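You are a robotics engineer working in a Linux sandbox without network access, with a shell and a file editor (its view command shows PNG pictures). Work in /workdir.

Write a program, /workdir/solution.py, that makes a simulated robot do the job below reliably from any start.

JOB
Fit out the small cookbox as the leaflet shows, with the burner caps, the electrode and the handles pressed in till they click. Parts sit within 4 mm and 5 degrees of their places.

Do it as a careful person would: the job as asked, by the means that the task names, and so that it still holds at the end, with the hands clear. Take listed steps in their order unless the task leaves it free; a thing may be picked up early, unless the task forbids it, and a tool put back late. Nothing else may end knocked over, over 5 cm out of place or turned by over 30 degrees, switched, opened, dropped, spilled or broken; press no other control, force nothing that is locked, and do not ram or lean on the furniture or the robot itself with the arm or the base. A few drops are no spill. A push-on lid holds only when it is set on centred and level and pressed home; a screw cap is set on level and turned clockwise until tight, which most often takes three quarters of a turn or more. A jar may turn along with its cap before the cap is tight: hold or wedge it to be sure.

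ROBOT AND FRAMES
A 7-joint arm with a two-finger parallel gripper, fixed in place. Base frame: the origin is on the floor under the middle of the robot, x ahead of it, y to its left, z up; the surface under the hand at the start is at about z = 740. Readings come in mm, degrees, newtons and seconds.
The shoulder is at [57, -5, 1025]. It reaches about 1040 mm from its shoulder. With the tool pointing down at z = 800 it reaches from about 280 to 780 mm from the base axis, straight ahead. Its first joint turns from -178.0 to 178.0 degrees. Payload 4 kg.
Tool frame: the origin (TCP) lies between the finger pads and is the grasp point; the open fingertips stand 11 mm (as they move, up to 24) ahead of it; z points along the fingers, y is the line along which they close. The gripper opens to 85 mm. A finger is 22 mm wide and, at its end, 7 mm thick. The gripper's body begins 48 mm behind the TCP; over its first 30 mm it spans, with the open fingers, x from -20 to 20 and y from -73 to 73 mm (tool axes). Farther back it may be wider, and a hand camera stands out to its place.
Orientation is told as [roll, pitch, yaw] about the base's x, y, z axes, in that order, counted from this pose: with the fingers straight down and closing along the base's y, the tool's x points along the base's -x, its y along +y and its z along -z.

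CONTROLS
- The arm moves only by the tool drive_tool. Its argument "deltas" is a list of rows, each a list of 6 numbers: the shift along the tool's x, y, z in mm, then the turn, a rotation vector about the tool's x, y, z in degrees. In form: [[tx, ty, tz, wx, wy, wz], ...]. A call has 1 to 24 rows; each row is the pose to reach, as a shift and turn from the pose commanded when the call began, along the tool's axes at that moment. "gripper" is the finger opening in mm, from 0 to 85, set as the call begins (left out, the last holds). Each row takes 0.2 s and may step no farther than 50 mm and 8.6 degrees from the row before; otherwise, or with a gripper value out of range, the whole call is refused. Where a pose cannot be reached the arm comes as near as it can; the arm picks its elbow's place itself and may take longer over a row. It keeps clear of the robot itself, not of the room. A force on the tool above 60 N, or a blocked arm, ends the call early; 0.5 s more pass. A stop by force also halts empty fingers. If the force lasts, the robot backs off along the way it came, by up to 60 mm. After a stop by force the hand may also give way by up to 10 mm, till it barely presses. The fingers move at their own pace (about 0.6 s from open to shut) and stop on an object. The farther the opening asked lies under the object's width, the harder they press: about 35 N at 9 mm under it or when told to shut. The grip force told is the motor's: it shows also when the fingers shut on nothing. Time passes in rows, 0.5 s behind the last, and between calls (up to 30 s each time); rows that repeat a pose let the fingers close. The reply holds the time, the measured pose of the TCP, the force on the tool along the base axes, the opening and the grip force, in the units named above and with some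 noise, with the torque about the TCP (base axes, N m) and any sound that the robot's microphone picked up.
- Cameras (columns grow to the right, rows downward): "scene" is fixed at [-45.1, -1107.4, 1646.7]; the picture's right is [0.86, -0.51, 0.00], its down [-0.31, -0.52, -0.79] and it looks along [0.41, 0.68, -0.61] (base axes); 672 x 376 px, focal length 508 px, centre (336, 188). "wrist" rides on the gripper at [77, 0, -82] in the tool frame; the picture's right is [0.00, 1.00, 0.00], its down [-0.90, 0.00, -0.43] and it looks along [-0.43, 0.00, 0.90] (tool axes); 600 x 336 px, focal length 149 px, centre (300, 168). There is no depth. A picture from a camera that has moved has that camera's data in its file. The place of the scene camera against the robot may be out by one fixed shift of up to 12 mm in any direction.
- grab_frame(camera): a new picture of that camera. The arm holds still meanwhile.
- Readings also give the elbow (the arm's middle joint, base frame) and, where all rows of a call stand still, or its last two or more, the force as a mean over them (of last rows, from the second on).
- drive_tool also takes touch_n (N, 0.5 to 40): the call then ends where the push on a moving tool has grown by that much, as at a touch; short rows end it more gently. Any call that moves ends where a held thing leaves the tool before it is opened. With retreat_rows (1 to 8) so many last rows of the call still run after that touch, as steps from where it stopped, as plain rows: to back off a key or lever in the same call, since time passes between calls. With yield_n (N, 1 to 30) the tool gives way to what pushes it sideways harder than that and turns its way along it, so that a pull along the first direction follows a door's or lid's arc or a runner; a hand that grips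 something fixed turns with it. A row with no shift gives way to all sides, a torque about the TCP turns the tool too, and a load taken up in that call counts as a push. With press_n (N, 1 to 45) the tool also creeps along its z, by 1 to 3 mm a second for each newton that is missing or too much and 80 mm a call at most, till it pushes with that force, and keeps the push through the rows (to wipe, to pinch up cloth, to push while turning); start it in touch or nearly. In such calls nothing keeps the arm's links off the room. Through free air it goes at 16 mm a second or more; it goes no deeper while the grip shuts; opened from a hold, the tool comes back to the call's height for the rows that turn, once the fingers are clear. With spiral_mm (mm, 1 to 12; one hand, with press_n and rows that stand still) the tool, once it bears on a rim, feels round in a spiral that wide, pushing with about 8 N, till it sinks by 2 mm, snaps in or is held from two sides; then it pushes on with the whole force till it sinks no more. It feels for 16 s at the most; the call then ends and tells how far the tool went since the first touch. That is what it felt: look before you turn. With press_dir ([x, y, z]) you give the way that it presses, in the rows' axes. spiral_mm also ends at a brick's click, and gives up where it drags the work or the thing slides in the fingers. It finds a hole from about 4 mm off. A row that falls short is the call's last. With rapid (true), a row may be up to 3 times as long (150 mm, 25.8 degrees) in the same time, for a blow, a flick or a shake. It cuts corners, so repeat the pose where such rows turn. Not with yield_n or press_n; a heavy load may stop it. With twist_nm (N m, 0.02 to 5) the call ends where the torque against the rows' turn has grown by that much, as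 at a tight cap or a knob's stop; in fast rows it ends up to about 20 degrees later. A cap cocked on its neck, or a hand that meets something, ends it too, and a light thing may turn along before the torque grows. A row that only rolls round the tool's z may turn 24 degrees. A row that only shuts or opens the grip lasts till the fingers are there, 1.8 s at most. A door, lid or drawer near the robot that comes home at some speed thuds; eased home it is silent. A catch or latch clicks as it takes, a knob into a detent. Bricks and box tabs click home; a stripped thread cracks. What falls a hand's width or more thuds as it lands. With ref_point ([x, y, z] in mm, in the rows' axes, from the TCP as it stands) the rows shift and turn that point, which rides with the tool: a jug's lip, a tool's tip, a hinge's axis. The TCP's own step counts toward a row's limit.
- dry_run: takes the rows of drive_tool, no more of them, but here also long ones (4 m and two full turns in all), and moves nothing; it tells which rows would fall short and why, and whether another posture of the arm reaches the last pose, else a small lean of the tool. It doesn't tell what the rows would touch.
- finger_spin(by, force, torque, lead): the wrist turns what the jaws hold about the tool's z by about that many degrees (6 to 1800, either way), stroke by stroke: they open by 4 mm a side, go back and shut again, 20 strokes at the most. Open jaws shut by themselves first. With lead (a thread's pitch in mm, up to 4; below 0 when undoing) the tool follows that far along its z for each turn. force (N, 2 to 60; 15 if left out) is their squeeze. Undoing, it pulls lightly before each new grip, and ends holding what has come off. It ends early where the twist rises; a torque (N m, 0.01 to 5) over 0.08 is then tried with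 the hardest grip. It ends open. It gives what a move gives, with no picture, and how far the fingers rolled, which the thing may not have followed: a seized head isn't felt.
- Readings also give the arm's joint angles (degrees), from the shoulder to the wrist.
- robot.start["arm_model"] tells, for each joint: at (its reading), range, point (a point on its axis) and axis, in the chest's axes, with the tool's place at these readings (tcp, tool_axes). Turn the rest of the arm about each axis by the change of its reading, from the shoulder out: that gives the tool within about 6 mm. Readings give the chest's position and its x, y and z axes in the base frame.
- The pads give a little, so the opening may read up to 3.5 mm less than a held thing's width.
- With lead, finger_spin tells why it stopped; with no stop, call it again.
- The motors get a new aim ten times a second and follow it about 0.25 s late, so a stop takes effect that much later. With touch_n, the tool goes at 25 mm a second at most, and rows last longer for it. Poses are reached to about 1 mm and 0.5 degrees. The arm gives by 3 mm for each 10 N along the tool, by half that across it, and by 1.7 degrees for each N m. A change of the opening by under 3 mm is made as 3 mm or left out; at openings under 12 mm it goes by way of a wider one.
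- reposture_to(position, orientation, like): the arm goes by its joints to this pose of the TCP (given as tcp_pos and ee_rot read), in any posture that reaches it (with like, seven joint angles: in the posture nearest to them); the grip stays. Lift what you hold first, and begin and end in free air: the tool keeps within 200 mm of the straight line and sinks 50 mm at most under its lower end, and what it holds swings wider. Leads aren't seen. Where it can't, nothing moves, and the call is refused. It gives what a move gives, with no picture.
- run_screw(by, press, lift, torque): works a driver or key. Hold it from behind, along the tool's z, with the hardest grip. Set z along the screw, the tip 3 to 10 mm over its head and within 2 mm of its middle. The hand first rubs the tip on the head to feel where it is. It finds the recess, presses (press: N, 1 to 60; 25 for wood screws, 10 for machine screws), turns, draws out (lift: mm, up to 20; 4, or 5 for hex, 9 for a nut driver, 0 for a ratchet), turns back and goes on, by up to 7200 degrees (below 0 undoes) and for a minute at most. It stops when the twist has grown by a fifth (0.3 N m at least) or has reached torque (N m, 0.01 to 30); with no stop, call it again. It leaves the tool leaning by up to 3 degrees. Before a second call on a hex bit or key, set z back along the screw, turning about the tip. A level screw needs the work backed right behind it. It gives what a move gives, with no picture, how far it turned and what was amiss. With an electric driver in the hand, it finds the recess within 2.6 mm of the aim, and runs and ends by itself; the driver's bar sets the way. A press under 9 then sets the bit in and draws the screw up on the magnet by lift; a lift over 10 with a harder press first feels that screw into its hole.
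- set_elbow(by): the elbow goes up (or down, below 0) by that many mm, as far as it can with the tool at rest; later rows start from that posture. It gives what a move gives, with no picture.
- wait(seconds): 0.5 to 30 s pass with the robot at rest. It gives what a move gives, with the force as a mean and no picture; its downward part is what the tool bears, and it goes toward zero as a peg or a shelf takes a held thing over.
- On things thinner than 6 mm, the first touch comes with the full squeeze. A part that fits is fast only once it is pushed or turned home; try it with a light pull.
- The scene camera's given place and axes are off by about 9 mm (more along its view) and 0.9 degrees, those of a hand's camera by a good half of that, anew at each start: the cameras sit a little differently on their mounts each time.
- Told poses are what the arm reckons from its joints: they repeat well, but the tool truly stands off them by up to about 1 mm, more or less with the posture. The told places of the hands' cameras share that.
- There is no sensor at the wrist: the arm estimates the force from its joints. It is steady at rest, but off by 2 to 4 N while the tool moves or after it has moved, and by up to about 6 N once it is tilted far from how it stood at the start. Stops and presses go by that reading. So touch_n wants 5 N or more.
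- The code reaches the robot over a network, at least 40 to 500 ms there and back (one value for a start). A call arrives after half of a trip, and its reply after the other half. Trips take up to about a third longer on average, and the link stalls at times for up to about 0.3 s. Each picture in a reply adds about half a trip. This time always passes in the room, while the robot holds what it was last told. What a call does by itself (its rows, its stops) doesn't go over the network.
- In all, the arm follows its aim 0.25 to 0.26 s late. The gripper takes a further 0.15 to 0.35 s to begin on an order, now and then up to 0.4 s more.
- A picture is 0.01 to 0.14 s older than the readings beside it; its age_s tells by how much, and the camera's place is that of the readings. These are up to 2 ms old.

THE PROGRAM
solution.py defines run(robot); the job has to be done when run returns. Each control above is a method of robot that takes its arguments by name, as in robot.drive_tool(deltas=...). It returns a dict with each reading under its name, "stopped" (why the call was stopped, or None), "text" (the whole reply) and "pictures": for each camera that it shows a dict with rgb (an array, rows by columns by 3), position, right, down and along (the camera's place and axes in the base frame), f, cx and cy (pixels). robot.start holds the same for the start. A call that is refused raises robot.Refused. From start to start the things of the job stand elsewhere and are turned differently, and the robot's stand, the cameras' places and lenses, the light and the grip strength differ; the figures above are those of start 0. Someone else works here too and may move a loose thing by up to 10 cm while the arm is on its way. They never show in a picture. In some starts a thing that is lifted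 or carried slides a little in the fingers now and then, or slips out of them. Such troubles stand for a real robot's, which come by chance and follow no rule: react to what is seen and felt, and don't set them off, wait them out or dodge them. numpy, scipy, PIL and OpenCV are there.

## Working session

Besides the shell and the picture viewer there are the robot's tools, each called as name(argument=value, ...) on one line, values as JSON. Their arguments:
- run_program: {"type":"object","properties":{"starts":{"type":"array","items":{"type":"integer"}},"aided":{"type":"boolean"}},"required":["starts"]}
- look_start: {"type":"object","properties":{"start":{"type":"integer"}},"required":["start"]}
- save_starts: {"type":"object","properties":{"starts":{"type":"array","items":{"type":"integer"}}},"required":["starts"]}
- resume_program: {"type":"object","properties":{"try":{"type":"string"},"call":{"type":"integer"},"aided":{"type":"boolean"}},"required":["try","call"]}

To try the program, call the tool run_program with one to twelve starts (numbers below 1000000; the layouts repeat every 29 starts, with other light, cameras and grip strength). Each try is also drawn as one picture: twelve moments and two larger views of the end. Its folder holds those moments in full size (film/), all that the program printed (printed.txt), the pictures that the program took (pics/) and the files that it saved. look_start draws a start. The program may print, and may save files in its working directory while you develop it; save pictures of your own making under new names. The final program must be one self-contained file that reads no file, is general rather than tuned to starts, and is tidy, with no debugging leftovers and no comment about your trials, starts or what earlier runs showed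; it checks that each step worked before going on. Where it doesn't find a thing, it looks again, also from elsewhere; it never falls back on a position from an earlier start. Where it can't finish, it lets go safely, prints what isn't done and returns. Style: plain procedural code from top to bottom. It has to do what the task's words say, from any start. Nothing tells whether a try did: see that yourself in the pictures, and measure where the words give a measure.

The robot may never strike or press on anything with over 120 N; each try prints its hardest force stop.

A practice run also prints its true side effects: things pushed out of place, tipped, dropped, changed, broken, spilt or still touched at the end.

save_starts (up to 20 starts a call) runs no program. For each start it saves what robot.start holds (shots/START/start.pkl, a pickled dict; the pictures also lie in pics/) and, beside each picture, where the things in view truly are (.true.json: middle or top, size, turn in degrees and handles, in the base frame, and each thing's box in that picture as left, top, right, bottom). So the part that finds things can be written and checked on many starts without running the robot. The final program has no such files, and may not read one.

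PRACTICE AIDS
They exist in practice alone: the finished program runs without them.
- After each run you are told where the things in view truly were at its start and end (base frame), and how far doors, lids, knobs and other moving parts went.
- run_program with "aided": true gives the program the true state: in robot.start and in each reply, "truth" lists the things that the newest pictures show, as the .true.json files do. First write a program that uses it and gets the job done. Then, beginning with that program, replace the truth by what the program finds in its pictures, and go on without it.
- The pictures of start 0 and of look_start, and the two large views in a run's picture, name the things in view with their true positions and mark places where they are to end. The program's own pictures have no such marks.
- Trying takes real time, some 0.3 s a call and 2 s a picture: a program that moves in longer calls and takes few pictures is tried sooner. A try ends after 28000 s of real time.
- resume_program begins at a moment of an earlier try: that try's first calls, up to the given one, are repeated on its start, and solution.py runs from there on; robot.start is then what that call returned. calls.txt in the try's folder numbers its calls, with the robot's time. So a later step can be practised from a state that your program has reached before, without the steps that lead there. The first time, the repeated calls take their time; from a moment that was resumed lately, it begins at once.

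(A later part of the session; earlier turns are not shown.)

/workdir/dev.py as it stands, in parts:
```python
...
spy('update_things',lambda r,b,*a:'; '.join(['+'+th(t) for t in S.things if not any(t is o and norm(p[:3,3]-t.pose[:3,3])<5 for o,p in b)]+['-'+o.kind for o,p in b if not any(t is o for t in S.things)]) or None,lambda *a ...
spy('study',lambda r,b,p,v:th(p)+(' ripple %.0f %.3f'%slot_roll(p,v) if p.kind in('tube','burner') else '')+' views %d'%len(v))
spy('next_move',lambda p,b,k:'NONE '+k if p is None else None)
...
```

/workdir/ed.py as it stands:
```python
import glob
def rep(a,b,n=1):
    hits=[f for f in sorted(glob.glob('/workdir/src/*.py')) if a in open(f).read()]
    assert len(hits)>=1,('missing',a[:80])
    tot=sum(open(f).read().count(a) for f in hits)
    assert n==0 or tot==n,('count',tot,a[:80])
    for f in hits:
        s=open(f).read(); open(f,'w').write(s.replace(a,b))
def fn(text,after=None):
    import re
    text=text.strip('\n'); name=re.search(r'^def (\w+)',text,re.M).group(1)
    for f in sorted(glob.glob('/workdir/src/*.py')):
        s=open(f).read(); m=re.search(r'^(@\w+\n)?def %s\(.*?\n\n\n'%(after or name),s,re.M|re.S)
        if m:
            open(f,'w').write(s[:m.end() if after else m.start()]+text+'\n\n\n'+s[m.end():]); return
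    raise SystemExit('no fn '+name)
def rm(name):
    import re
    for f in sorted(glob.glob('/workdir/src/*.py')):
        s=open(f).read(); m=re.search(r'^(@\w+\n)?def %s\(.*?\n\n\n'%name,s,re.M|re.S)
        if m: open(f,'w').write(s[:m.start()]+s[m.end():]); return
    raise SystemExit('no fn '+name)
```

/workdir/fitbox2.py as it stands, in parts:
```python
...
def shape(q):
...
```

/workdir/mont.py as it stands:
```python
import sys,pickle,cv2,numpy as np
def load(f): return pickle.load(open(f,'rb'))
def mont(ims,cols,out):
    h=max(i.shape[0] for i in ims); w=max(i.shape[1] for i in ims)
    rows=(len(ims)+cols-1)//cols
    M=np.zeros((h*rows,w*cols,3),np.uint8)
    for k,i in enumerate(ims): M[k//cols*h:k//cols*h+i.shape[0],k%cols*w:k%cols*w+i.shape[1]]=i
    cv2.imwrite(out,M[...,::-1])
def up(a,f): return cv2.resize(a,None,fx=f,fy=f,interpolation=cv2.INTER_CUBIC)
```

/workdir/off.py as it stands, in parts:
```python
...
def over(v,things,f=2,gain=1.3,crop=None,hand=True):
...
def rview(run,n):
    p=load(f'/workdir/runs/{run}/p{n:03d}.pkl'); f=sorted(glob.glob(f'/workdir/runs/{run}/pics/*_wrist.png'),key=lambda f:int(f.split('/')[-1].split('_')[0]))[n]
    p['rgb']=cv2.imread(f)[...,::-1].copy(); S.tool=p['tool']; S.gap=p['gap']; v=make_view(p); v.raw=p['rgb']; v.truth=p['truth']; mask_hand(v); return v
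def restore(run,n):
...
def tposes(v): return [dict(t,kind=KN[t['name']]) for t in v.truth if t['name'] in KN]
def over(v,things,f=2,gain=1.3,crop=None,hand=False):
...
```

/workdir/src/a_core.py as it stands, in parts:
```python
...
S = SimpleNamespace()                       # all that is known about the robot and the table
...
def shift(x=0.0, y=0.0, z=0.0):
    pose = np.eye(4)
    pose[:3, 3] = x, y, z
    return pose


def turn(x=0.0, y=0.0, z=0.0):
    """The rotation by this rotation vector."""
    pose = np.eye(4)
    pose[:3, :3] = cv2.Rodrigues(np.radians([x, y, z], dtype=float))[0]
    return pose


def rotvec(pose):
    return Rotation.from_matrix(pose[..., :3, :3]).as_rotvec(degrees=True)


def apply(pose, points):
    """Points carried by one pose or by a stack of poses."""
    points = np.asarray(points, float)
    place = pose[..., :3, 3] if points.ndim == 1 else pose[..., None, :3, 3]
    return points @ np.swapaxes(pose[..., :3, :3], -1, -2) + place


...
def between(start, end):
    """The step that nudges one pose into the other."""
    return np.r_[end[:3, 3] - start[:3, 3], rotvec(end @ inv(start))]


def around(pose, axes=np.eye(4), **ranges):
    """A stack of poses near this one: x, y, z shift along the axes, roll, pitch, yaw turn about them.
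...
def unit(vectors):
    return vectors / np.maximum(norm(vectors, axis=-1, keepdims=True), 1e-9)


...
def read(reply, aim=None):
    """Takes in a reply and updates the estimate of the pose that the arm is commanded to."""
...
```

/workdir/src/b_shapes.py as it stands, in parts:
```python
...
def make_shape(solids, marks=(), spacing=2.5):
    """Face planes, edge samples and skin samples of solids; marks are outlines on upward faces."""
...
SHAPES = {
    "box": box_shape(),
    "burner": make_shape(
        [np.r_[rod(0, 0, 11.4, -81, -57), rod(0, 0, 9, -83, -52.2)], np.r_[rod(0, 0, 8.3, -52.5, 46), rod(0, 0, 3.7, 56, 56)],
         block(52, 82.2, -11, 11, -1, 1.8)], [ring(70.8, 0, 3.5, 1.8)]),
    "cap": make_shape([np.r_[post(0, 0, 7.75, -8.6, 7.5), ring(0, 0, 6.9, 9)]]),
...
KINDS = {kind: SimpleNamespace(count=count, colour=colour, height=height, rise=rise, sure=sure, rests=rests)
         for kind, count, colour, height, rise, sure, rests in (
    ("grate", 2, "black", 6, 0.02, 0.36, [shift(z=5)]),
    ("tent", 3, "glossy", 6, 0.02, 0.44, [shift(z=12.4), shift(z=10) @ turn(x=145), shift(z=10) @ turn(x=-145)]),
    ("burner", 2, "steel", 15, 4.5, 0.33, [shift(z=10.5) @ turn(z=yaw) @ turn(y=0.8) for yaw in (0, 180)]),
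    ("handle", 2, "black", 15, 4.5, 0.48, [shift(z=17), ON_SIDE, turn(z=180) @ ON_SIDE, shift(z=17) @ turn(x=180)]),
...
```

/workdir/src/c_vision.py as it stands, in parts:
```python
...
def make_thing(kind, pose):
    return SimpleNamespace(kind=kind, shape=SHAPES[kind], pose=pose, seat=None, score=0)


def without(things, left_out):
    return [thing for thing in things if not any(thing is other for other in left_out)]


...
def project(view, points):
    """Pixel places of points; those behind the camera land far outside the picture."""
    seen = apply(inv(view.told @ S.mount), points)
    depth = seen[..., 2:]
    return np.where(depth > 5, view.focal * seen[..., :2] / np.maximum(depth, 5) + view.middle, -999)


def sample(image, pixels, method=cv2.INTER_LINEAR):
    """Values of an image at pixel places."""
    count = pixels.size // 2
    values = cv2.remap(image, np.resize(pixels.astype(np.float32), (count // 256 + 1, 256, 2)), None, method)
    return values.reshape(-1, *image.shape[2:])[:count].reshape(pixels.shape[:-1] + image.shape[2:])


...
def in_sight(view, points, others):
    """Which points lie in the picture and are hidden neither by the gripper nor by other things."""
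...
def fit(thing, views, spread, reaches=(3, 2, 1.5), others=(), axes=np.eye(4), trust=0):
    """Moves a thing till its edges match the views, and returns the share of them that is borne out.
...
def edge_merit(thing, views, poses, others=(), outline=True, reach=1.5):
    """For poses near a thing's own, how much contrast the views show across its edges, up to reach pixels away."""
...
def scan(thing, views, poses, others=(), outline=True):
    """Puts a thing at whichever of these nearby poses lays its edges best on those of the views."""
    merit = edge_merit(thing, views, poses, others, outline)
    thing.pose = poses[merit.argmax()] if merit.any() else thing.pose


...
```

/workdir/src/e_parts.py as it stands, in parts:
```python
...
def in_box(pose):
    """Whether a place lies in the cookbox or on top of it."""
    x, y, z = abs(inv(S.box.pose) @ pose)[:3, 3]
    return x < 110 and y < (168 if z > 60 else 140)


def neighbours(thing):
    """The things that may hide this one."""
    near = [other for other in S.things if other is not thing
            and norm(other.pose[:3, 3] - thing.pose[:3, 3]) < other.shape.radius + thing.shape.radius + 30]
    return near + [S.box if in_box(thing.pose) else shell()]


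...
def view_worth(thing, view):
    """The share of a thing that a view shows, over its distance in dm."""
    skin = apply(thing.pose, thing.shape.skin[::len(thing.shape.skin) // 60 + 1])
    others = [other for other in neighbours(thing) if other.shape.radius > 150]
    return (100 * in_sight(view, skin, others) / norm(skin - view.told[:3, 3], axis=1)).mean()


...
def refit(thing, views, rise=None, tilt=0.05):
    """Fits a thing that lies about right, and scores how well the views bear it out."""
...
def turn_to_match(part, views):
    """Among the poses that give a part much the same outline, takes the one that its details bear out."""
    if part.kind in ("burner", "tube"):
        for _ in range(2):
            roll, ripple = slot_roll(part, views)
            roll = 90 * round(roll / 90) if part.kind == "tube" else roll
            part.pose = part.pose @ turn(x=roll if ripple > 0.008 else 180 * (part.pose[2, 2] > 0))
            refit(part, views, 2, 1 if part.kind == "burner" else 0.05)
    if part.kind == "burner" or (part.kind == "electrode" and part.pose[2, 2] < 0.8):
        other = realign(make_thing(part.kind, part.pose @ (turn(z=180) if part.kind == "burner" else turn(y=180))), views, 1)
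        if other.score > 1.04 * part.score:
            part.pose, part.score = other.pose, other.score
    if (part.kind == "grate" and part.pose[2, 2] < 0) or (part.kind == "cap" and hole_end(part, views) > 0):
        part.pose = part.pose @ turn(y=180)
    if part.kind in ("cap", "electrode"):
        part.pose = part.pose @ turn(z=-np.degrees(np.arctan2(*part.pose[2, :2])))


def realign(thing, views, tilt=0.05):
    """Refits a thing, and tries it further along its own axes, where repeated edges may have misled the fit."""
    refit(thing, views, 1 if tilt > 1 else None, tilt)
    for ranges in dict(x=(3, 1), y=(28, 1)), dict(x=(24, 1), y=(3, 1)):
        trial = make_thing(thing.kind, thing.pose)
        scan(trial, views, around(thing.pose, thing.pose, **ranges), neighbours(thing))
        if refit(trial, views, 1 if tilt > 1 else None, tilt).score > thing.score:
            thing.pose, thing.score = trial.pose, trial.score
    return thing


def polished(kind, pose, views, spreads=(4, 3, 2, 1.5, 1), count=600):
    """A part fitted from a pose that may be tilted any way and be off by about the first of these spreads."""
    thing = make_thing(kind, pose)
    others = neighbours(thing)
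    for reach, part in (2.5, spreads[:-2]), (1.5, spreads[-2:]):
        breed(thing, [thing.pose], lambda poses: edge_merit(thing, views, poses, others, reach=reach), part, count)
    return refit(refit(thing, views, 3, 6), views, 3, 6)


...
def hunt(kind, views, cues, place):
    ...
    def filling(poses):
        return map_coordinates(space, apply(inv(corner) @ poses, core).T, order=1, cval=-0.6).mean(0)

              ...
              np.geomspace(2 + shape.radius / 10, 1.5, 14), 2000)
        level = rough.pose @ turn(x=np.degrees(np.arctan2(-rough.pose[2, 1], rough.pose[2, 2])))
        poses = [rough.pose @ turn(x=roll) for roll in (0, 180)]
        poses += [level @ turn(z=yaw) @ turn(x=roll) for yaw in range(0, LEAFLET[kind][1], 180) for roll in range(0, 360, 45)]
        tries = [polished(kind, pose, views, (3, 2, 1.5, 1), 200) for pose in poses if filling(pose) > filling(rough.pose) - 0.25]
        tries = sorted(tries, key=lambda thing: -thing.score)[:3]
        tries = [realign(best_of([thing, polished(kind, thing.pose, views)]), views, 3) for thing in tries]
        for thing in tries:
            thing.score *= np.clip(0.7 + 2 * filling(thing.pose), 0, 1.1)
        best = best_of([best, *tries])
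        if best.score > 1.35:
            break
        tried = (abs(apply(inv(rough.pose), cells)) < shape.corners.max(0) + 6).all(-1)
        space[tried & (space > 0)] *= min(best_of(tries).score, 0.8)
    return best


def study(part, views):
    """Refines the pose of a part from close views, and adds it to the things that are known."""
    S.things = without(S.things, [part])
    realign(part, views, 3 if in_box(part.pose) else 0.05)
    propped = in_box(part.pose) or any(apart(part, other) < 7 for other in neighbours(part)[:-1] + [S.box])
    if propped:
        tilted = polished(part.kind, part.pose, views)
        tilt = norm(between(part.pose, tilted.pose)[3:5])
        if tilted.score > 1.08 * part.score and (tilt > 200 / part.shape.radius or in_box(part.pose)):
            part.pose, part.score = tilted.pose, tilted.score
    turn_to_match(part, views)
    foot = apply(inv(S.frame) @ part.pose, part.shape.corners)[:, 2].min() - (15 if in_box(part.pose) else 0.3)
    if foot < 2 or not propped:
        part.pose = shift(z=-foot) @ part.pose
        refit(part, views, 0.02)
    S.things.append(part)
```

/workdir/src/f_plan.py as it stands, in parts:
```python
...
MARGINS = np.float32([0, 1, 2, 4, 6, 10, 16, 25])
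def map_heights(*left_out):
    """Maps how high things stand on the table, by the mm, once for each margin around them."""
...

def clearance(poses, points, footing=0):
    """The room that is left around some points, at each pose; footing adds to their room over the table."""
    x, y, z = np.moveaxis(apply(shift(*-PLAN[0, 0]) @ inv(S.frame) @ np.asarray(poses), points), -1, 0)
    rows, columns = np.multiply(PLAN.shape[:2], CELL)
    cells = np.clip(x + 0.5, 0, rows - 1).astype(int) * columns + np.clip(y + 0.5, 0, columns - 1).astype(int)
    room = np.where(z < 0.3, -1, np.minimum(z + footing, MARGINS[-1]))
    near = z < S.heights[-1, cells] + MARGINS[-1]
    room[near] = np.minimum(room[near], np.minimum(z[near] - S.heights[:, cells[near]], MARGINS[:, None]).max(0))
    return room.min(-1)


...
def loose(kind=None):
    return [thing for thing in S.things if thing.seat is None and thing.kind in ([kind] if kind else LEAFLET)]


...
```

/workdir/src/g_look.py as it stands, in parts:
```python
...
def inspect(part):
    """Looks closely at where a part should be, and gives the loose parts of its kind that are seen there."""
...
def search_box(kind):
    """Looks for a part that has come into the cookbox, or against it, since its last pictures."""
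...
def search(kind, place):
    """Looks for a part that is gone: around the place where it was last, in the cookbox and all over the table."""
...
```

```bash
cd /workdir && cat > bench.py <<'EOF'
from off import *
import off,os,re
def episodes(run):
    L=open(f'runs/{run}/log.txt').read().split('\n'); E={}; last=14
    for l in L:
        m=re.search(r' p(\d+) +(study|hunt|check_box|confirm True) (\w+)',l)
        if not m: continue
        n=int(m.group(1))
        if m.group(2)=='confirm True': last=n; continue
        e=E.setdefault(n,dict(run=run,n=n,box=False,kind=None,last=last,odd=False,nv=3))
        if m.group(2)=='check_box': e['box']=True; continue
        e['kind']=m.group(3); t=re.search(r'TRUE\[([^\]]*)\]',l); err=norm([float(x) for x in t.group(1).split()]) if t else 99
        tt=re.search(r' t(\d+)',l); tilt=int(re.search(r'tilt(\d+)',l).group(1))
        e['odd']|=m.group(2)=='hunt' or err>3 or tilt>5 or (tt is not None and int(tt.group(1))>5)
        v=re.search(r'views (\d)',l)
        if v: e['nv']=int(v.group(1))
    return [e for e in E.values() if e['kind']]
def err(t,T):
    if not T: return 999,0
    c=min(T,key=lambda c:norm(c['centre']-t.pose[:3,3])); tilt=np.degrees(np.arccos(np.clip(t.pose[2,2],-1,1)))
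    d=tilt-c['tilt']
    if t.kind=='grate': d=min(tilt,180-tilt)-min(c['tilt'],180-c['tilt'])
    return norm(c['centre']-t.pose[:3,3]),d
def setup(e):
    run,n,kind=e['run'],e['n'],e['kind']; restore(run,n)
    if e['box']:
        restore(run,e['last']+1); B=S.box.pose; S.box_views=[rview(run,k) for k in range(e['last']-3,e['last']+1)]
        for v in S.box_views: v.box=B
        restore(run,n+1); B=S.box.pose; restore(run,n); S.box.pose=B
        V=[rview(run,k) for k in range(n-3,n+1)]
        for v in V: v.box=B
        return V,None
    V=[rview(run,k) for k in range(n-e['nv']+1,n+1)]
    P=loose(kind) or [None]
    return V,max(P,key=lambda t:t and sum(view_worth(t,v) for v in V))
def play(e):
    V,part=setup(e); kind=e['kind']; t0=time.time()
    T=[t for v in V for t in tposes(v) if t['kind']==kind and all(norm(t['centre']-o.pose[:3,3])>4 for o in S.things if o.seat is not None)]
    if e['box']:
        off.look_into_box=lambda:V; old=list(S.things); search_box(kind); got=without(S.things,old)
        there=[t for t in T if in_box(shift(*t['centre']))]
    else:
        if part is None: return None
        off.look_at=lambda p:V; place=part.pose[:2,3].copy(); old=without(S.things,[part]); got=inspect(part)
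        got=got+[t for t in without(loose(kind),old+got)]
        there=[t for t in T if norm(t['centre'][:2]-place)<60]
    R=[(t.score,*err(t,T)) for t in got]
    bad=[r for r in R if r[1]>3.2 or abs(r[2])>(12 if kind=='burner' else 8)]; miss=bool(there) and not any(r[1]<8 for r in R)
    e.update(V=V,got=got,T=T)
    return ('BAD ' if bad else 'MISS' if miss else 'ok  ')+' %s:%d %s%s %s %.0fs'%(e['run'],e['n'],kind,' box' if e['box'] else '',' '.join('s%.1f e%.0f/%.0f'%r for r in R),time.time()-t0)
def named(a):
    run,n=a.split(':'); return [e for e in episodes(run) if e['n']==int(n)][0]
if __name__=='__main__':
    if ':' in sys.argv[1]: E=[named(a) for a in sys.argv[1:]]
    else:
        E=[e for r in sorted(os.listdir('runs')) if r[:3] in sys.argv[1].split(',') and r not in('017_start45','017_start54') for e in episodes(r)]
        E=[e for i,e in enumerate(E) if e['odd'] or sys.argv[2]=='all' or i%6==0][int(sys.argv[3])::2]
    I=[]
    for e in E:
        r=play(e)
        if r: print(r,flush=True)
        if r and ':' in sys.argv[1]:
            c=(e['got'][0].pose[:3,3] if e['got'] else np.array(min(e['T'],key=lambda t:norm(t['centre']-e['V'][0].told[:3,3]))['centre'])); f=3 if SHAPES[e['kind']].radius<60 else 2
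            I+=[over(v,e['got'],f,1.6,(c,380,300)) for v in (e['V']*2)[:4]]
    if I: mont(I,4,'v/a.png')
EOF
cat > be.sh <<'EOF'
export OMP_NUM_THREADS=1 OPENBLAS_NUM_THREADS=1
for k in 0 1; do python bench.py $1 $2 $k > v/be$k.txt 2>&1 & done; wait; cat v/be0.txt v/be1.txt | sort -k2,2V > v/$3.txt; cut -c1-4 v/$3.txt | sort | uniq -c; grep -v '^ok' v/$3.txt
EOF
time bash be.sh 015,016,017 odd base
```

```text
Still running in the background as job /tmp/bash_jobs.1000/fb3b2009dd69 (pid 6384).
```

```bash
cat /tmp/bash_jobs.1000/fb3b2009dd69/stdout /tmp/bash_jobs.1000/fb3b2009dd69/stderr | sed 's/_start/_/'
```

```text
     67 BAD 
      8 MISS
    195 ok  
MISS 015_9:72 cap  0s
MISS 015_9:75 cap  0s
MISS 015_9:78 cap  0s
MISS 016_11:59 burner  1s
MISS 016_11:76 burner  1s
MISS 016_11:93 burner  1s
MISS 016_11:110 burner  1s
MISS 016_13:40 burner  1s
BAD  015_7:27 burner s1.2 e1/-3 s1.1 e6/-2 3s
BAD  015_8:35 burner s0.8 e3/-26 22s
BAD  015_8:45 burner s0.9 e1/-16 3s
BAD  016_10:68 cap s1.2 e4/-58 0s
BAD  016_10:74 cap s1.0 e3/-68 0s
BAD  016_10:80 cap s1.2 e4/-45 0s
BAD  016_10:86 cap s1.1 e4/-49 0s
BAD  016_10:92 cap s1.2 e3/-70 0s
BAD  016_10:98 cap s1.2 e3/-66 0s
BAD  016_10:111 tube box s1.8 e5/74 9s
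BAD  016_10:124 handle s1.0 e3/-9 0s
BAD  016_10:139 tube s1.8 e1/-90 0s
BAD  016_10:264 handle box s1.1 e6/16 27s
BAD  016_10:267 handle s1.1 e33/6 1s
BAD  016_10:271 handle s1.5 e34/8 1s
BAD  016_10:275 handle s1.4 e34/7 1s
BAD  016_10:279 handle s1.3 e34/-14 1s
BAD  016_10:283 handle s1.4 e34/-18 1s
BAD  016_10:287 handle s1.6 e31/-25 1s
BAD  016_10:291 handle s1.4 e29/-27 1s
BAD  016_10:295 handle s1.4 e31/-18 1s
BAD  016_10:299 handle s1.4 e33/-24 1s
BAD  016_10:303 handle s1.4 e30/-28 1s
BAD  016_10:307 handle s1.5 e29/-27 1s
BAD  016_10:311 handle s1.4 e29/-25 1s
BAD  016_10:315 handle s1.5 e29/-27 1s
BAD  016_10:319 handle s1.4 e29/-27 1s
BAD  016_10:323 handle s1.5 e28/-26 1s
BAD  016_10:327 handle s1.4 e30/-23 1s
BAD  016_10:331 handle s1.5 e29/-24 1s
BAD  016_11:46 burner box s0.3 e14/34 22s
BAD  016_11:63 burner box s0.5 e15/35 20s
BAD  016_11:80 burner box s0.4 e14/35 20s
BAD  016_11:97 burner box s0.3 e14/34 23s
BAD  016_11:114 burner box s0.3 e14/34 21s
BAD  016_11:127 burner s0.7 e12/-2 3s
BAD  016_11:311 handle s1.2 e202/-75 16s
BAD  016_11:314 handle s0.6 e222/-65 1s
BAD  016_13:33 burner box s1.3 e1/-136 13s
BAD  016_13:36 burner s0.5 e7/-92 3s
BAD  016_13:54 burner s1.0 e1/-46 3s
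BAD  016_13:68 burner s0.9 e8/-20 3s
BAD  016_13:239 tent s1.0 e187/-40 25s
BAD  016_13:242 tent s0.9 e180/-52 1s
BAD  016_13:327 handle box s1.3 e10/-88 12s
BAD  016_13:330 handle s1.2 e7/-78 1s
BAD  016_13:334 handle s1.3 e8/-78 1s
BAD  016_13:344 handle s1.1 e8/-76 1s
BAD  016_13:354 handle s1.1 e9/-81 1s
BAD  016_13:372 handle s1.2 e1/-0 s1.2 e16/-90 2s
BAD  016_13:375 handle s0.9 e128/-64 15s
BAD  016_14:87 tube box s1.2 e6/5 10s
BAD  016_14:209 handle s0.7 e6/1 3s
BAD  016_14:215 handle box s0.8 e11/28 18s
BAD  016_14:222 handle s0.6 e10/-86 13s
BAD  017_47:145 handle s0.9 e6/0 0s
BAD  017_47:158 handle s0.9 e6/0 1s
BAD  017_48:129 tent box s0.9 e24/-108 9s
BAD  017_48:210 handle box s0.0 e759/-36 11s
BAD  017_48:240 handle s1.5 e867/-39 18s
BAD  017_48:243 handle s0.9 e873/-41 2s
BAD  017_48:246 handle s0.8 e870/-42 2s
BAD  017_48:249 handle s1.1 e867/-39 1s
BAD  017_51:146 grate box s0.9 e3/4 41s
BAD  017_51:173 handle s0.7 e7/4 s0.9 e3/0 9s
BAD  017_51:176 handle s0.7 e7/2 7s
BAD  017_51:190 handle s0.9 e7/0 10s

real	11m24.005s
user	21m28.176s
sys	0m18.416s
```

```bash
cd /workdir && cp -r src old/src_ctx6a && cat > /tmp/e.py <<'EOF'
from ed import *
fn('''
def realign(thing, views, tilt=0.05):
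    """Refits a thing, and tries it further along its own axes, where repeated edges may have misled the fit."""
    refit(thing, views, 1 if tilt > 1 else None, tilt)
    length, width, _ = np.ptp(thing.shape.corners, axis=0)
    for ranges in dict(x=(3, 1), y=(min(0.62 * width, 28), 1)), dict(x=(length / 8, 1), y=(3, 1)):
        trial = make_thing(thing.kind, thing.pose)
        scan(trial, views, around(thing.pose, thing.pose, **ranges), neighbours(thing))
        if refit(trial, views, 1 if tilt > 1 else None, tilt).score > thing.score:
            thing.pose, thing.score = trial.pose, trial.score
    return thing
''')
fn('''
def steadiness(part):
    """1 where a part bears on the table or on other things all around its middle, and less where it would fall."""
    points = apply(part.pose, part.shape.skin)
    room = np.maximum(clearance(shift(), points[:, None]), 0)
    feet = cv2.convexHull(np.float32(points[room < room.min() + 2 + part.shape.radius / 40, :2]))
    overhang = -min(cv2.pointPolygonTest(feet, part.pose[:2, 3].tolist(), True), 0)
    return np.clip(1.1 - room.min() / 20 - overhang / part.shape.radius, 0.4, 1)


def likeliest(parts):
    return max(parts, key=lambda part: part.score * steadiness(part))


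def footing(part):
    """How far a part's lowest point lies over the table, or over the floor of the cookbox."""
    return apply(inv(S.frame) @ part.pose, part.shape.corners)[:, 2].min() - (15 if in_box(part.pose) else 0.3)


def at_rest(part, views):
    """The part fitted in each of its ways to rest on a level surface, about where it lies."""
    yaw = np.degrees(np.arctan2(part.pose[1, 0], part.pose[0, 0]))
    for rest in KINDS[part.kind].rests:
        thing = make_thing(part.kind, shift(*part.pose[:3, 3]) @ turn(z=yaw) @ turn(*rotvec(rest)))
        thing.pose = shift(z=-footing(thing) * (footing(thing) < 12)) @ thing.pose
        swivel = min(20, 350 / part.shape.radius)
        scan(thing, views, around(thing.pose, x=(12, 2), y=(12, 2), z=(3, 3), yaw=(swivel, swivel)), neighbours(thing))
        yield refit(refit(thing, views, 2), views, 2)
''',after='polished')
fn('''
def study(part, views):
    """Refines the pose of a part from close views, and adds it to the things that are known."""
    S.things = without(S.things, [part])
    map_heights()
    seen = realign(make_thing(part.kind, part.pose), views, 3 if in_box(part.pose) else 0.05)
    if clearance(shift(z=2) @ seen.pose, part.shape.skin, 25) < 6:
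        tilted = polished(part.kind, seen.pose, views)
        tilted.score /= 1.08
        if norm(between(seen.pose, tilted.pose)[3:5]) > 200 / part.shape.radius or in_box(part.pose):
            seen = likeliest([seen, tilted])
    if seen.score * steadiness(seen) < 1.3 or in_box(part.pose):
        seen = likeliest([seen, *at_rest(seen, views)])
    turn_to_match(seen, views)
    lowered = refit(make_thing(part.kind, shift(z=-footing(seen)) @ seen.pose), views, 0.02)
    if footing(seen) < 2 or (footing(seen) < 8 and lowered.score > 0.9 * seen.score * steadiness(seen)):
        seen = lowered
    part.pose, part.score = seen.pose, seen.score * steadiness(seen)
    S.things.append(part)
''')
rep("thing.score *= np.clip(0.7 + 2 * filling(thing.pose), 0, 1.1)","thing.score *= np.clip(0.7 + 2 * filling(thing.pose), 0, 1.1) * steadiness(thing)")
rep("def clearance(poses, points, footing=0):\n    \"\"\"The room that is left around some points, at each pose; footing adds","def clearance(poses, points, bonus=0):\n    \"\"\"The room that is left around some points, at each pose; bonus adds")
rep("z + footing, MARGINS","z + bonus, MARGINS")
EOF
python /tmp/e.py 2>&1 | tail -3; PYTHONPATH=. python /tmp/e.py; export OMP_NUM_THREADS=1 OPENBLAS_NUM_THREADS=1; python bench.py 016_start10:68 016_start11:46 016_start13:33 017_start48:129
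```

```text
ok   016_start10:68 cap s1.9 e0/0 1s
BAD  016_start11:46 burner box s0.3 e14/34 23s
BAD  016_start13:33 burner box s1.3 e1/-136 14s
BAD  017_start48:129 tent box s0.9 e24/-108 10sTraceback (most recent call last):
  File "/tmp/e.py", line 64, in <module>
    rep("def clearance(poses, points, footing=0):\n    \"\"\"The room that is left around some points, at each pose; footing adds","def clearance(poses, points, bonus=0):\n    \"\"\"The room that is left around some points, at each pose; bonus adds")
    ~~~^^^^^^^^^^^^^^^^^^^^^^^^^^^^^^^^^^^^^^^^^^^^^^^^^^^^^^^^^^^^^^^^^^^^^^^^^^^^^^^^^^^^^^^^^^^^^^^^^^^^^^^^^^^^^^^^^^^^^^^^^^^^^^^^^^^^^^^^^^^^^^^^^^^^^^^^^^^^^^^^^^^^^^^^^^^^^^^^^^^^^^^^^^^^^^^^^^^^^^^^^^^^^^^^^^^^^^^^^^^^^^^^^^^^^^^^^^^^^^^^^^^
  File "/workdir/ed.py", line 4, in rep
    assert len(hits)>=1,('missing',a[:80])
           ^^^^^^^^^^^^
AssertionError: ('missing', 'def clearance(poses, points, footing=0):\n    """The room that is left around som')
```

View /workdir/v/a.png

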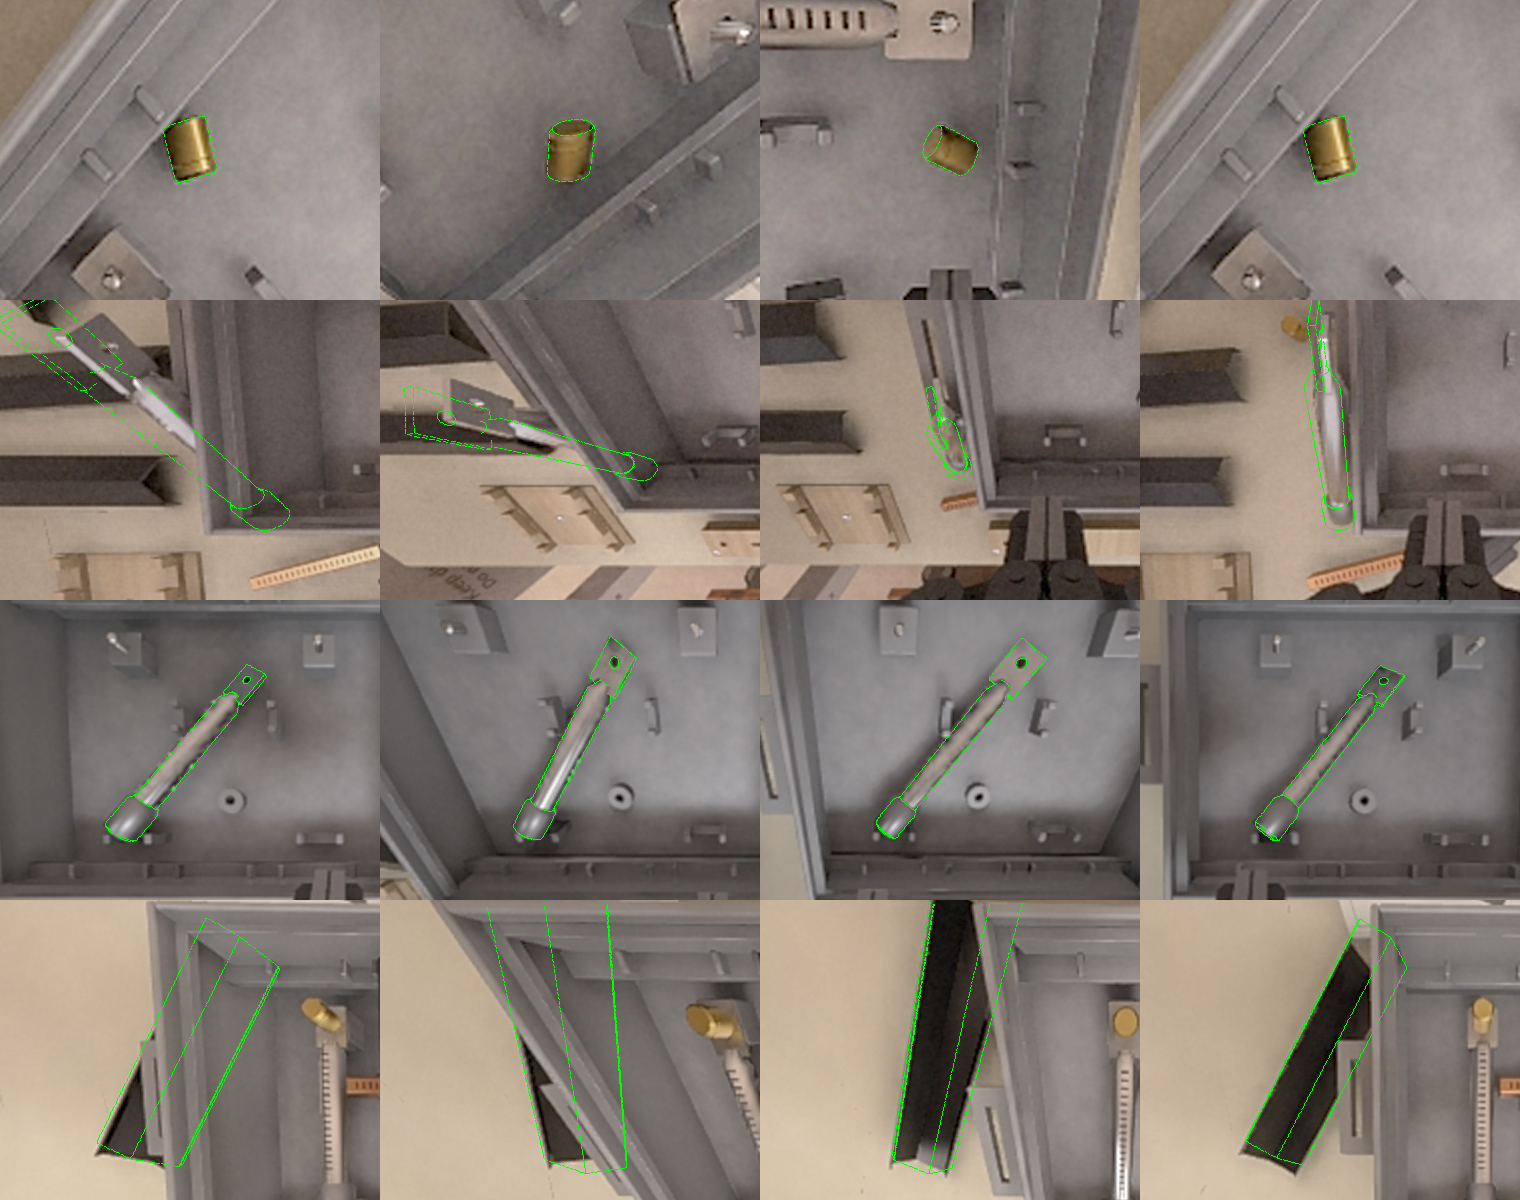

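```bash
cd /workdir && grep -h '^def ' src/*.py | sort | uniq -d; grep -n "steadiness(thing)" src/*.py; grep -n "bonus" src/*.py
```

```text
def at_rest(part, views):
def footing(part):
def likeliest(parts):
def steadiness(part):
src/e_parts.py:380:            thing.score *= np.clip(0.7 + 2 * filling(thing.pose), 0, 1.1) * steadiness(thing) * steadiness(thing)
src/f_plan.py:23:def clearance(poses, points, bonus=0):
src/f_plan.py:24:    """The room that is left around some points, at each pose; bonus adds to their room over the table."""
src/f_plan.py:28:    room = np.where(z < 0.3, -1, np.minimum(z + bonus, MARGINS[-1]))
```

```bash
cd /workdir && python - <<'EOF'
from ed import *
for n in('steadiness','likeliest','footing','at_rest'): rm(n)
rep(" * steadiness(thing) * steadiness(thing)"," * steadiness(thing)")
fn('''
def footing(part):
    """How far a part's lowest point lies over the table, or over the floor of the cookbox."""
    lowest = min(apply(part.pose, part.shape.corners), key=lambda corner: corner[2])
    return lowest[2] - S.frame[2, 3] - (15 if in_box(part.pose) and in_box(shift(*lowest)) else 0.3)
''')
EOF
grep -h '^def ' src/*.py | sort | uniq -d; export OMP_NUM_THREADS=1 OPENBLAS_NUM_THREADS=1
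cat > t11.py <<'EOF'
from bench import *
import matplotlib; matplotlib.use('Agg')
EOF
cat > t11.py <<'EOF'
from bench import *
sr=off.slot_roll
def spy(t,v):
    r=sr(t,v); print('   roll %.0f ripple %.4f tilt %.0f s%.2f'%(*r,np.degrees(np.arccos(t.pose[2,2])),t.score),'e%.0f/%.0f'%err(t,[x for w in v for x in tposes(w) if x['kind']==t.kind])); return r
off.slot_roll=spy
I=[]
for a in sys.argv[1:]:
    e=named(a); print(play(e))
    if e['got']: I+=[over(v,[],2.5,1.6,(e['got'][0].pose[:3,3],480,300)) for v in e['V'][:3]]
mont(I,3,'v/a.png')
EOF
python t11.py 016_start13:33 016_start13:36 016_start13:54 016_start13:68 015_start8:35 016_start10:139; grep -h ripple runs/017*/log.txt | grep -o 'study [a-z]*\|ripple.*v' | paste - - | awk '{print $2,$5}' | sort | awk '{printf "%s ",$2} $1!=p{printf "[%s] ",$1; p=$1}'
```

```text
   roll -1 ripple 0.0129 tilt 20 s1.29 e1/-140
   roll -3 ripple 0.0130 tilt 21 s1.29 e1/-139
BAD  016_start13:33 burner box s1.3 e1/-136 19s
   roll 84 ripple 0.0192 tilt 19 s1.30 e0/-141
   roll -0 ripple 0.0197 tilt 66 s0.84 e0/-94
   roll 39 ripple 0.0189 tilt 23 s1.03 e2/-137
   roll 4 ripple 0.0184 tilt 60 s1.00 e1/-100
BAD  016_start13:36 burner s0.5 e7/-96 4s
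   roll 50 ripple 0.0198 tilt 1 s0.76 e5/-100
   roll 0 ripple 0.0223 tilt 49 s0.81 e6/-52
   roll -1 ripple 0.0214 tilt 51 s1.01 e6/-50
   roll -3 ripple 0.0207 tilt 49 s1.03 e6/-52
BAD  016_start13:54 burner s0.5 e5/-54 5s
   roll 24 ripple 0.0465 tilt 31 s0.78 e8/-44
   roll -2 ripple 0.0465 tilt 56 s0.89 e8/-19
   roll -7 ripple 0.0462 tilt 63 s0.86 e7/-12
   roll -3 ripple 0.0469 tilt 57 s0.90 e8/-18
BAD  016_start13:68 burner s0.9 e8/-20 5s
   roll -65 ripple 0.0514 tilt 21 s0.86 e2/-83
   roll 8 ripple 0.0372 tilt 86 s0.86 e3/-18
   roll -1 ripple 0.0413 tilt 77 s0.86 e3/-27
   roll -1 ripple 0.0419 tilt 78 s0.85 e3/-26
BAD  015_start8:35 burner s0.9 e3/-26 25s
   roll -16 ripple 0.0147 tilt 0 s1.87 e1/-90
   roll -16 ripple 0.0147 tilt 0 s1.87 e1/-90
BAD  016_start10:139 tube s1.8 e1/-90 1s
0.049 [burner] 0.058 0.100 0.102 0.105 0.116 0.118 0.125 0.130 0.131 0.131 0.146 0.152 0.157 0.163 0.173 0.175 0.175 0.176 0.179 0.193 0.203 0.205 0.206 0.213 0.216 0.223 0.241 0.242 0.242 0.022 [tube] 0.073 0.074 0.098 0.108 0.112 0.135 0.142 0.153 0.158 0.178 0.190 0.202 0.205 
```

View /workdir/v/a.png

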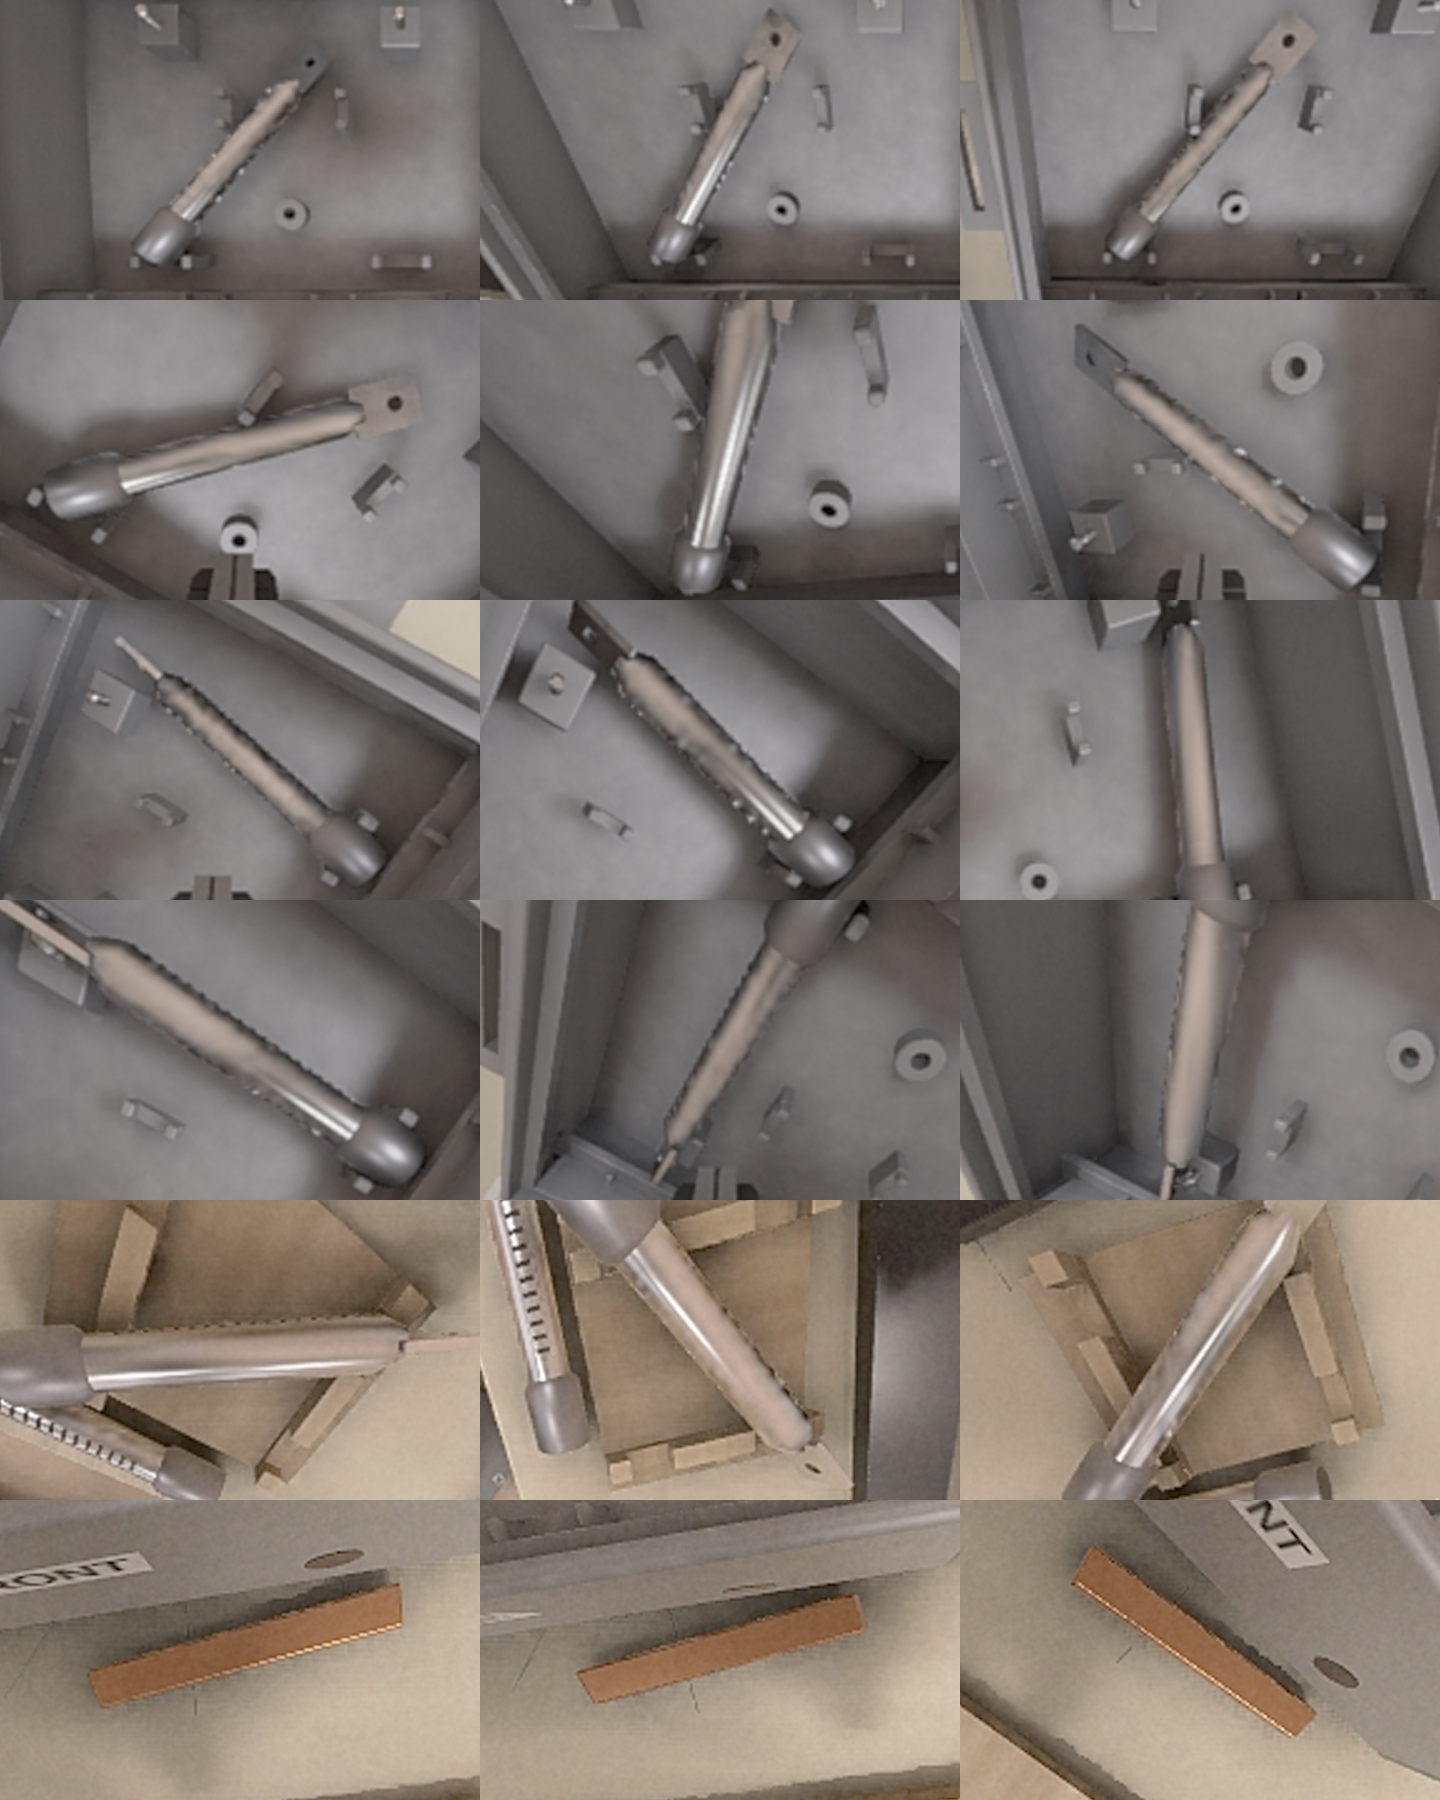

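```bash
cd /workdir && python - <<'EOF'
from ed import *
fn('''
def slot_roll(part, views):
    """By how much a burner or the tube is rolled further than its pose has it, going by its slots and the burner's tab."""
    rolls, along, others = np.arange(-180, 180, 5 if part.kind == "burner" else 90), np.arange(-42, 42, 0.75), neighbours(part)
    normals = np.c_[0 * rolls, -np.sin(np.radians(rolls)), np.cos(np.radians(rolls))]
    points = apply(part.pose, (9 if part.kind == "burner" else 7) * normals[:, None] + np.outer(along, [1, 0, 0]))
    waves = np.exp(2j * np.pi * np.outer(along, 1 / np.arange(4.4, 6.6, 0.1)))
    merit = np.zeros(len(rolls))
    for view in views:
        facing = (unit(view.told[:3, 3] - points) * (normals @ part.pose[:3, :3].T)[:, None]).sum(2)
        weights = np.maximum(facing - 0.2, 0) * in_sight(view, points.reshape(-1, 3), others).reshape(facing.shape)
        light = np.log(sample(view.rgb, project(view, points)).mean(2) + 8)
        merit += abs((weights * (light - cv2.blur(light, (9, 1)))) @ waves).max(1) - 0.018 * weights.sum(1)
    if part.kind == "burner":
        tab = SimpleNamespace(shape=make_shape(part.shape.solids[-1:]), pose=part.pose)
        poses = around(part.pose, part.pose, x=(2, 2), y=(3, 1), z=(3, 1), roll=(180, 5))
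        edges = edge_merit(tab, views, poses, others, reach=1).reshape(len(rolls) + 1, -1).max(1)[:-1]
        merit = np.tanh(merit) + merit / 15 + 10 * edges / (edges.max() + 5)
    return rolls[merit.argmax()]
''')
rep('''        for _ in range(2):
            roll, ripple = slot_roll(part, views)
            roll = 90 * round(roll / 90) if part.kind == "tube" else roll
            part.pose = part.pose @ turn(x=roll if ripple > 0.008 else 180 * (part.pose[2, 2] > 0))
''','''        for _ in range(2):
            part.pose = part.pose @ turn(x=slot_roll(part, views))
''')
s=open('dev.py').read().replace("+(' ripple %.0f %.3f'%slot_roll(p,v) if p.kind in('tube','burner') else '')",""); open('dev.py','w').write(s)
s=open('bench.py').read().replace("if e['odd'] or sys.argv[2]=='all' or i%6==0]","if (e['odd'] or i%6==0 if sys.argv[2]=='odd' else e['kind'] in sys.argv[2].split(','))]").replace("for e in episodes(r)]","for e in episodes(r) if not(r=='016_start10' and (e['n']>276 or 70<e['n']<99) or r=='016_start11' and 60<e['n']<120 or r=='017_start48' and e['n']>200)]"); open('bench.py','w').write(s)
EOF
time bash be.sh 015,016,017 burner,tube b1; grep -o 'e[0-9]*/[-0-9]*' v/b1.txt | cut -d/ -f2 | sort -n | uniq -c | awk '{printf "%s:%s ",$2,$1}'
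```

```text
      9 BAD 
    115 ok  
BAD  015_start7:27 burner s1.2 e1/-0 s1.1 e6/-2 4s
BAD  015_start8:32 burner s1.5 e1/0 s0.5 e5/-103 4s
BAD  015_start8:35 burner s0.8 e4/-13 22s
BAD  015_start8:45 burner s1.0 e4/-10 5s
BAD  016_start10:111 tube box s1.8 e5/74 9s
BAD  016_start11:46 burner box s1.1 e2/35 25s
BAD  016_start13:54 burner s0.8 e7/-8 5s
BAD  016_start13:68 burner s0.9 e7/7 5s
BAD  016_start14:87 tube box s1.0 e5/5 9s
-103:1 -13:1 -10:2 -8:1 -3:2 -2:4 -1:15 -0:18 0:53 1:11 2:5 3:4 4:6 5:1 7:1 8:1 35:1 74:1 
real	3m43.500s
user	6m52.160s
sys	0m10.253s
```

```bash
cd /workdir && export OMP_NUM_THREADS=1 OPENBLAS_NUM_THREADS=1; python bench.py 015_start8:45 016_start13:54 016_start13:68 016_start10:111 016_start14:87
```

```text
BAD  015_start8:45 burner s1.0 e4/-10 4s
BAD  016_start13:54 burner s0.8 e7/-8 5s
BAD  016_start13:68 burner s0.9 e7/7 5s
BAD  016_start10:111 tube box s1.8 e5/74 9s
BAD  016_start14:87 tube box s1.0 e5/5 10s
```

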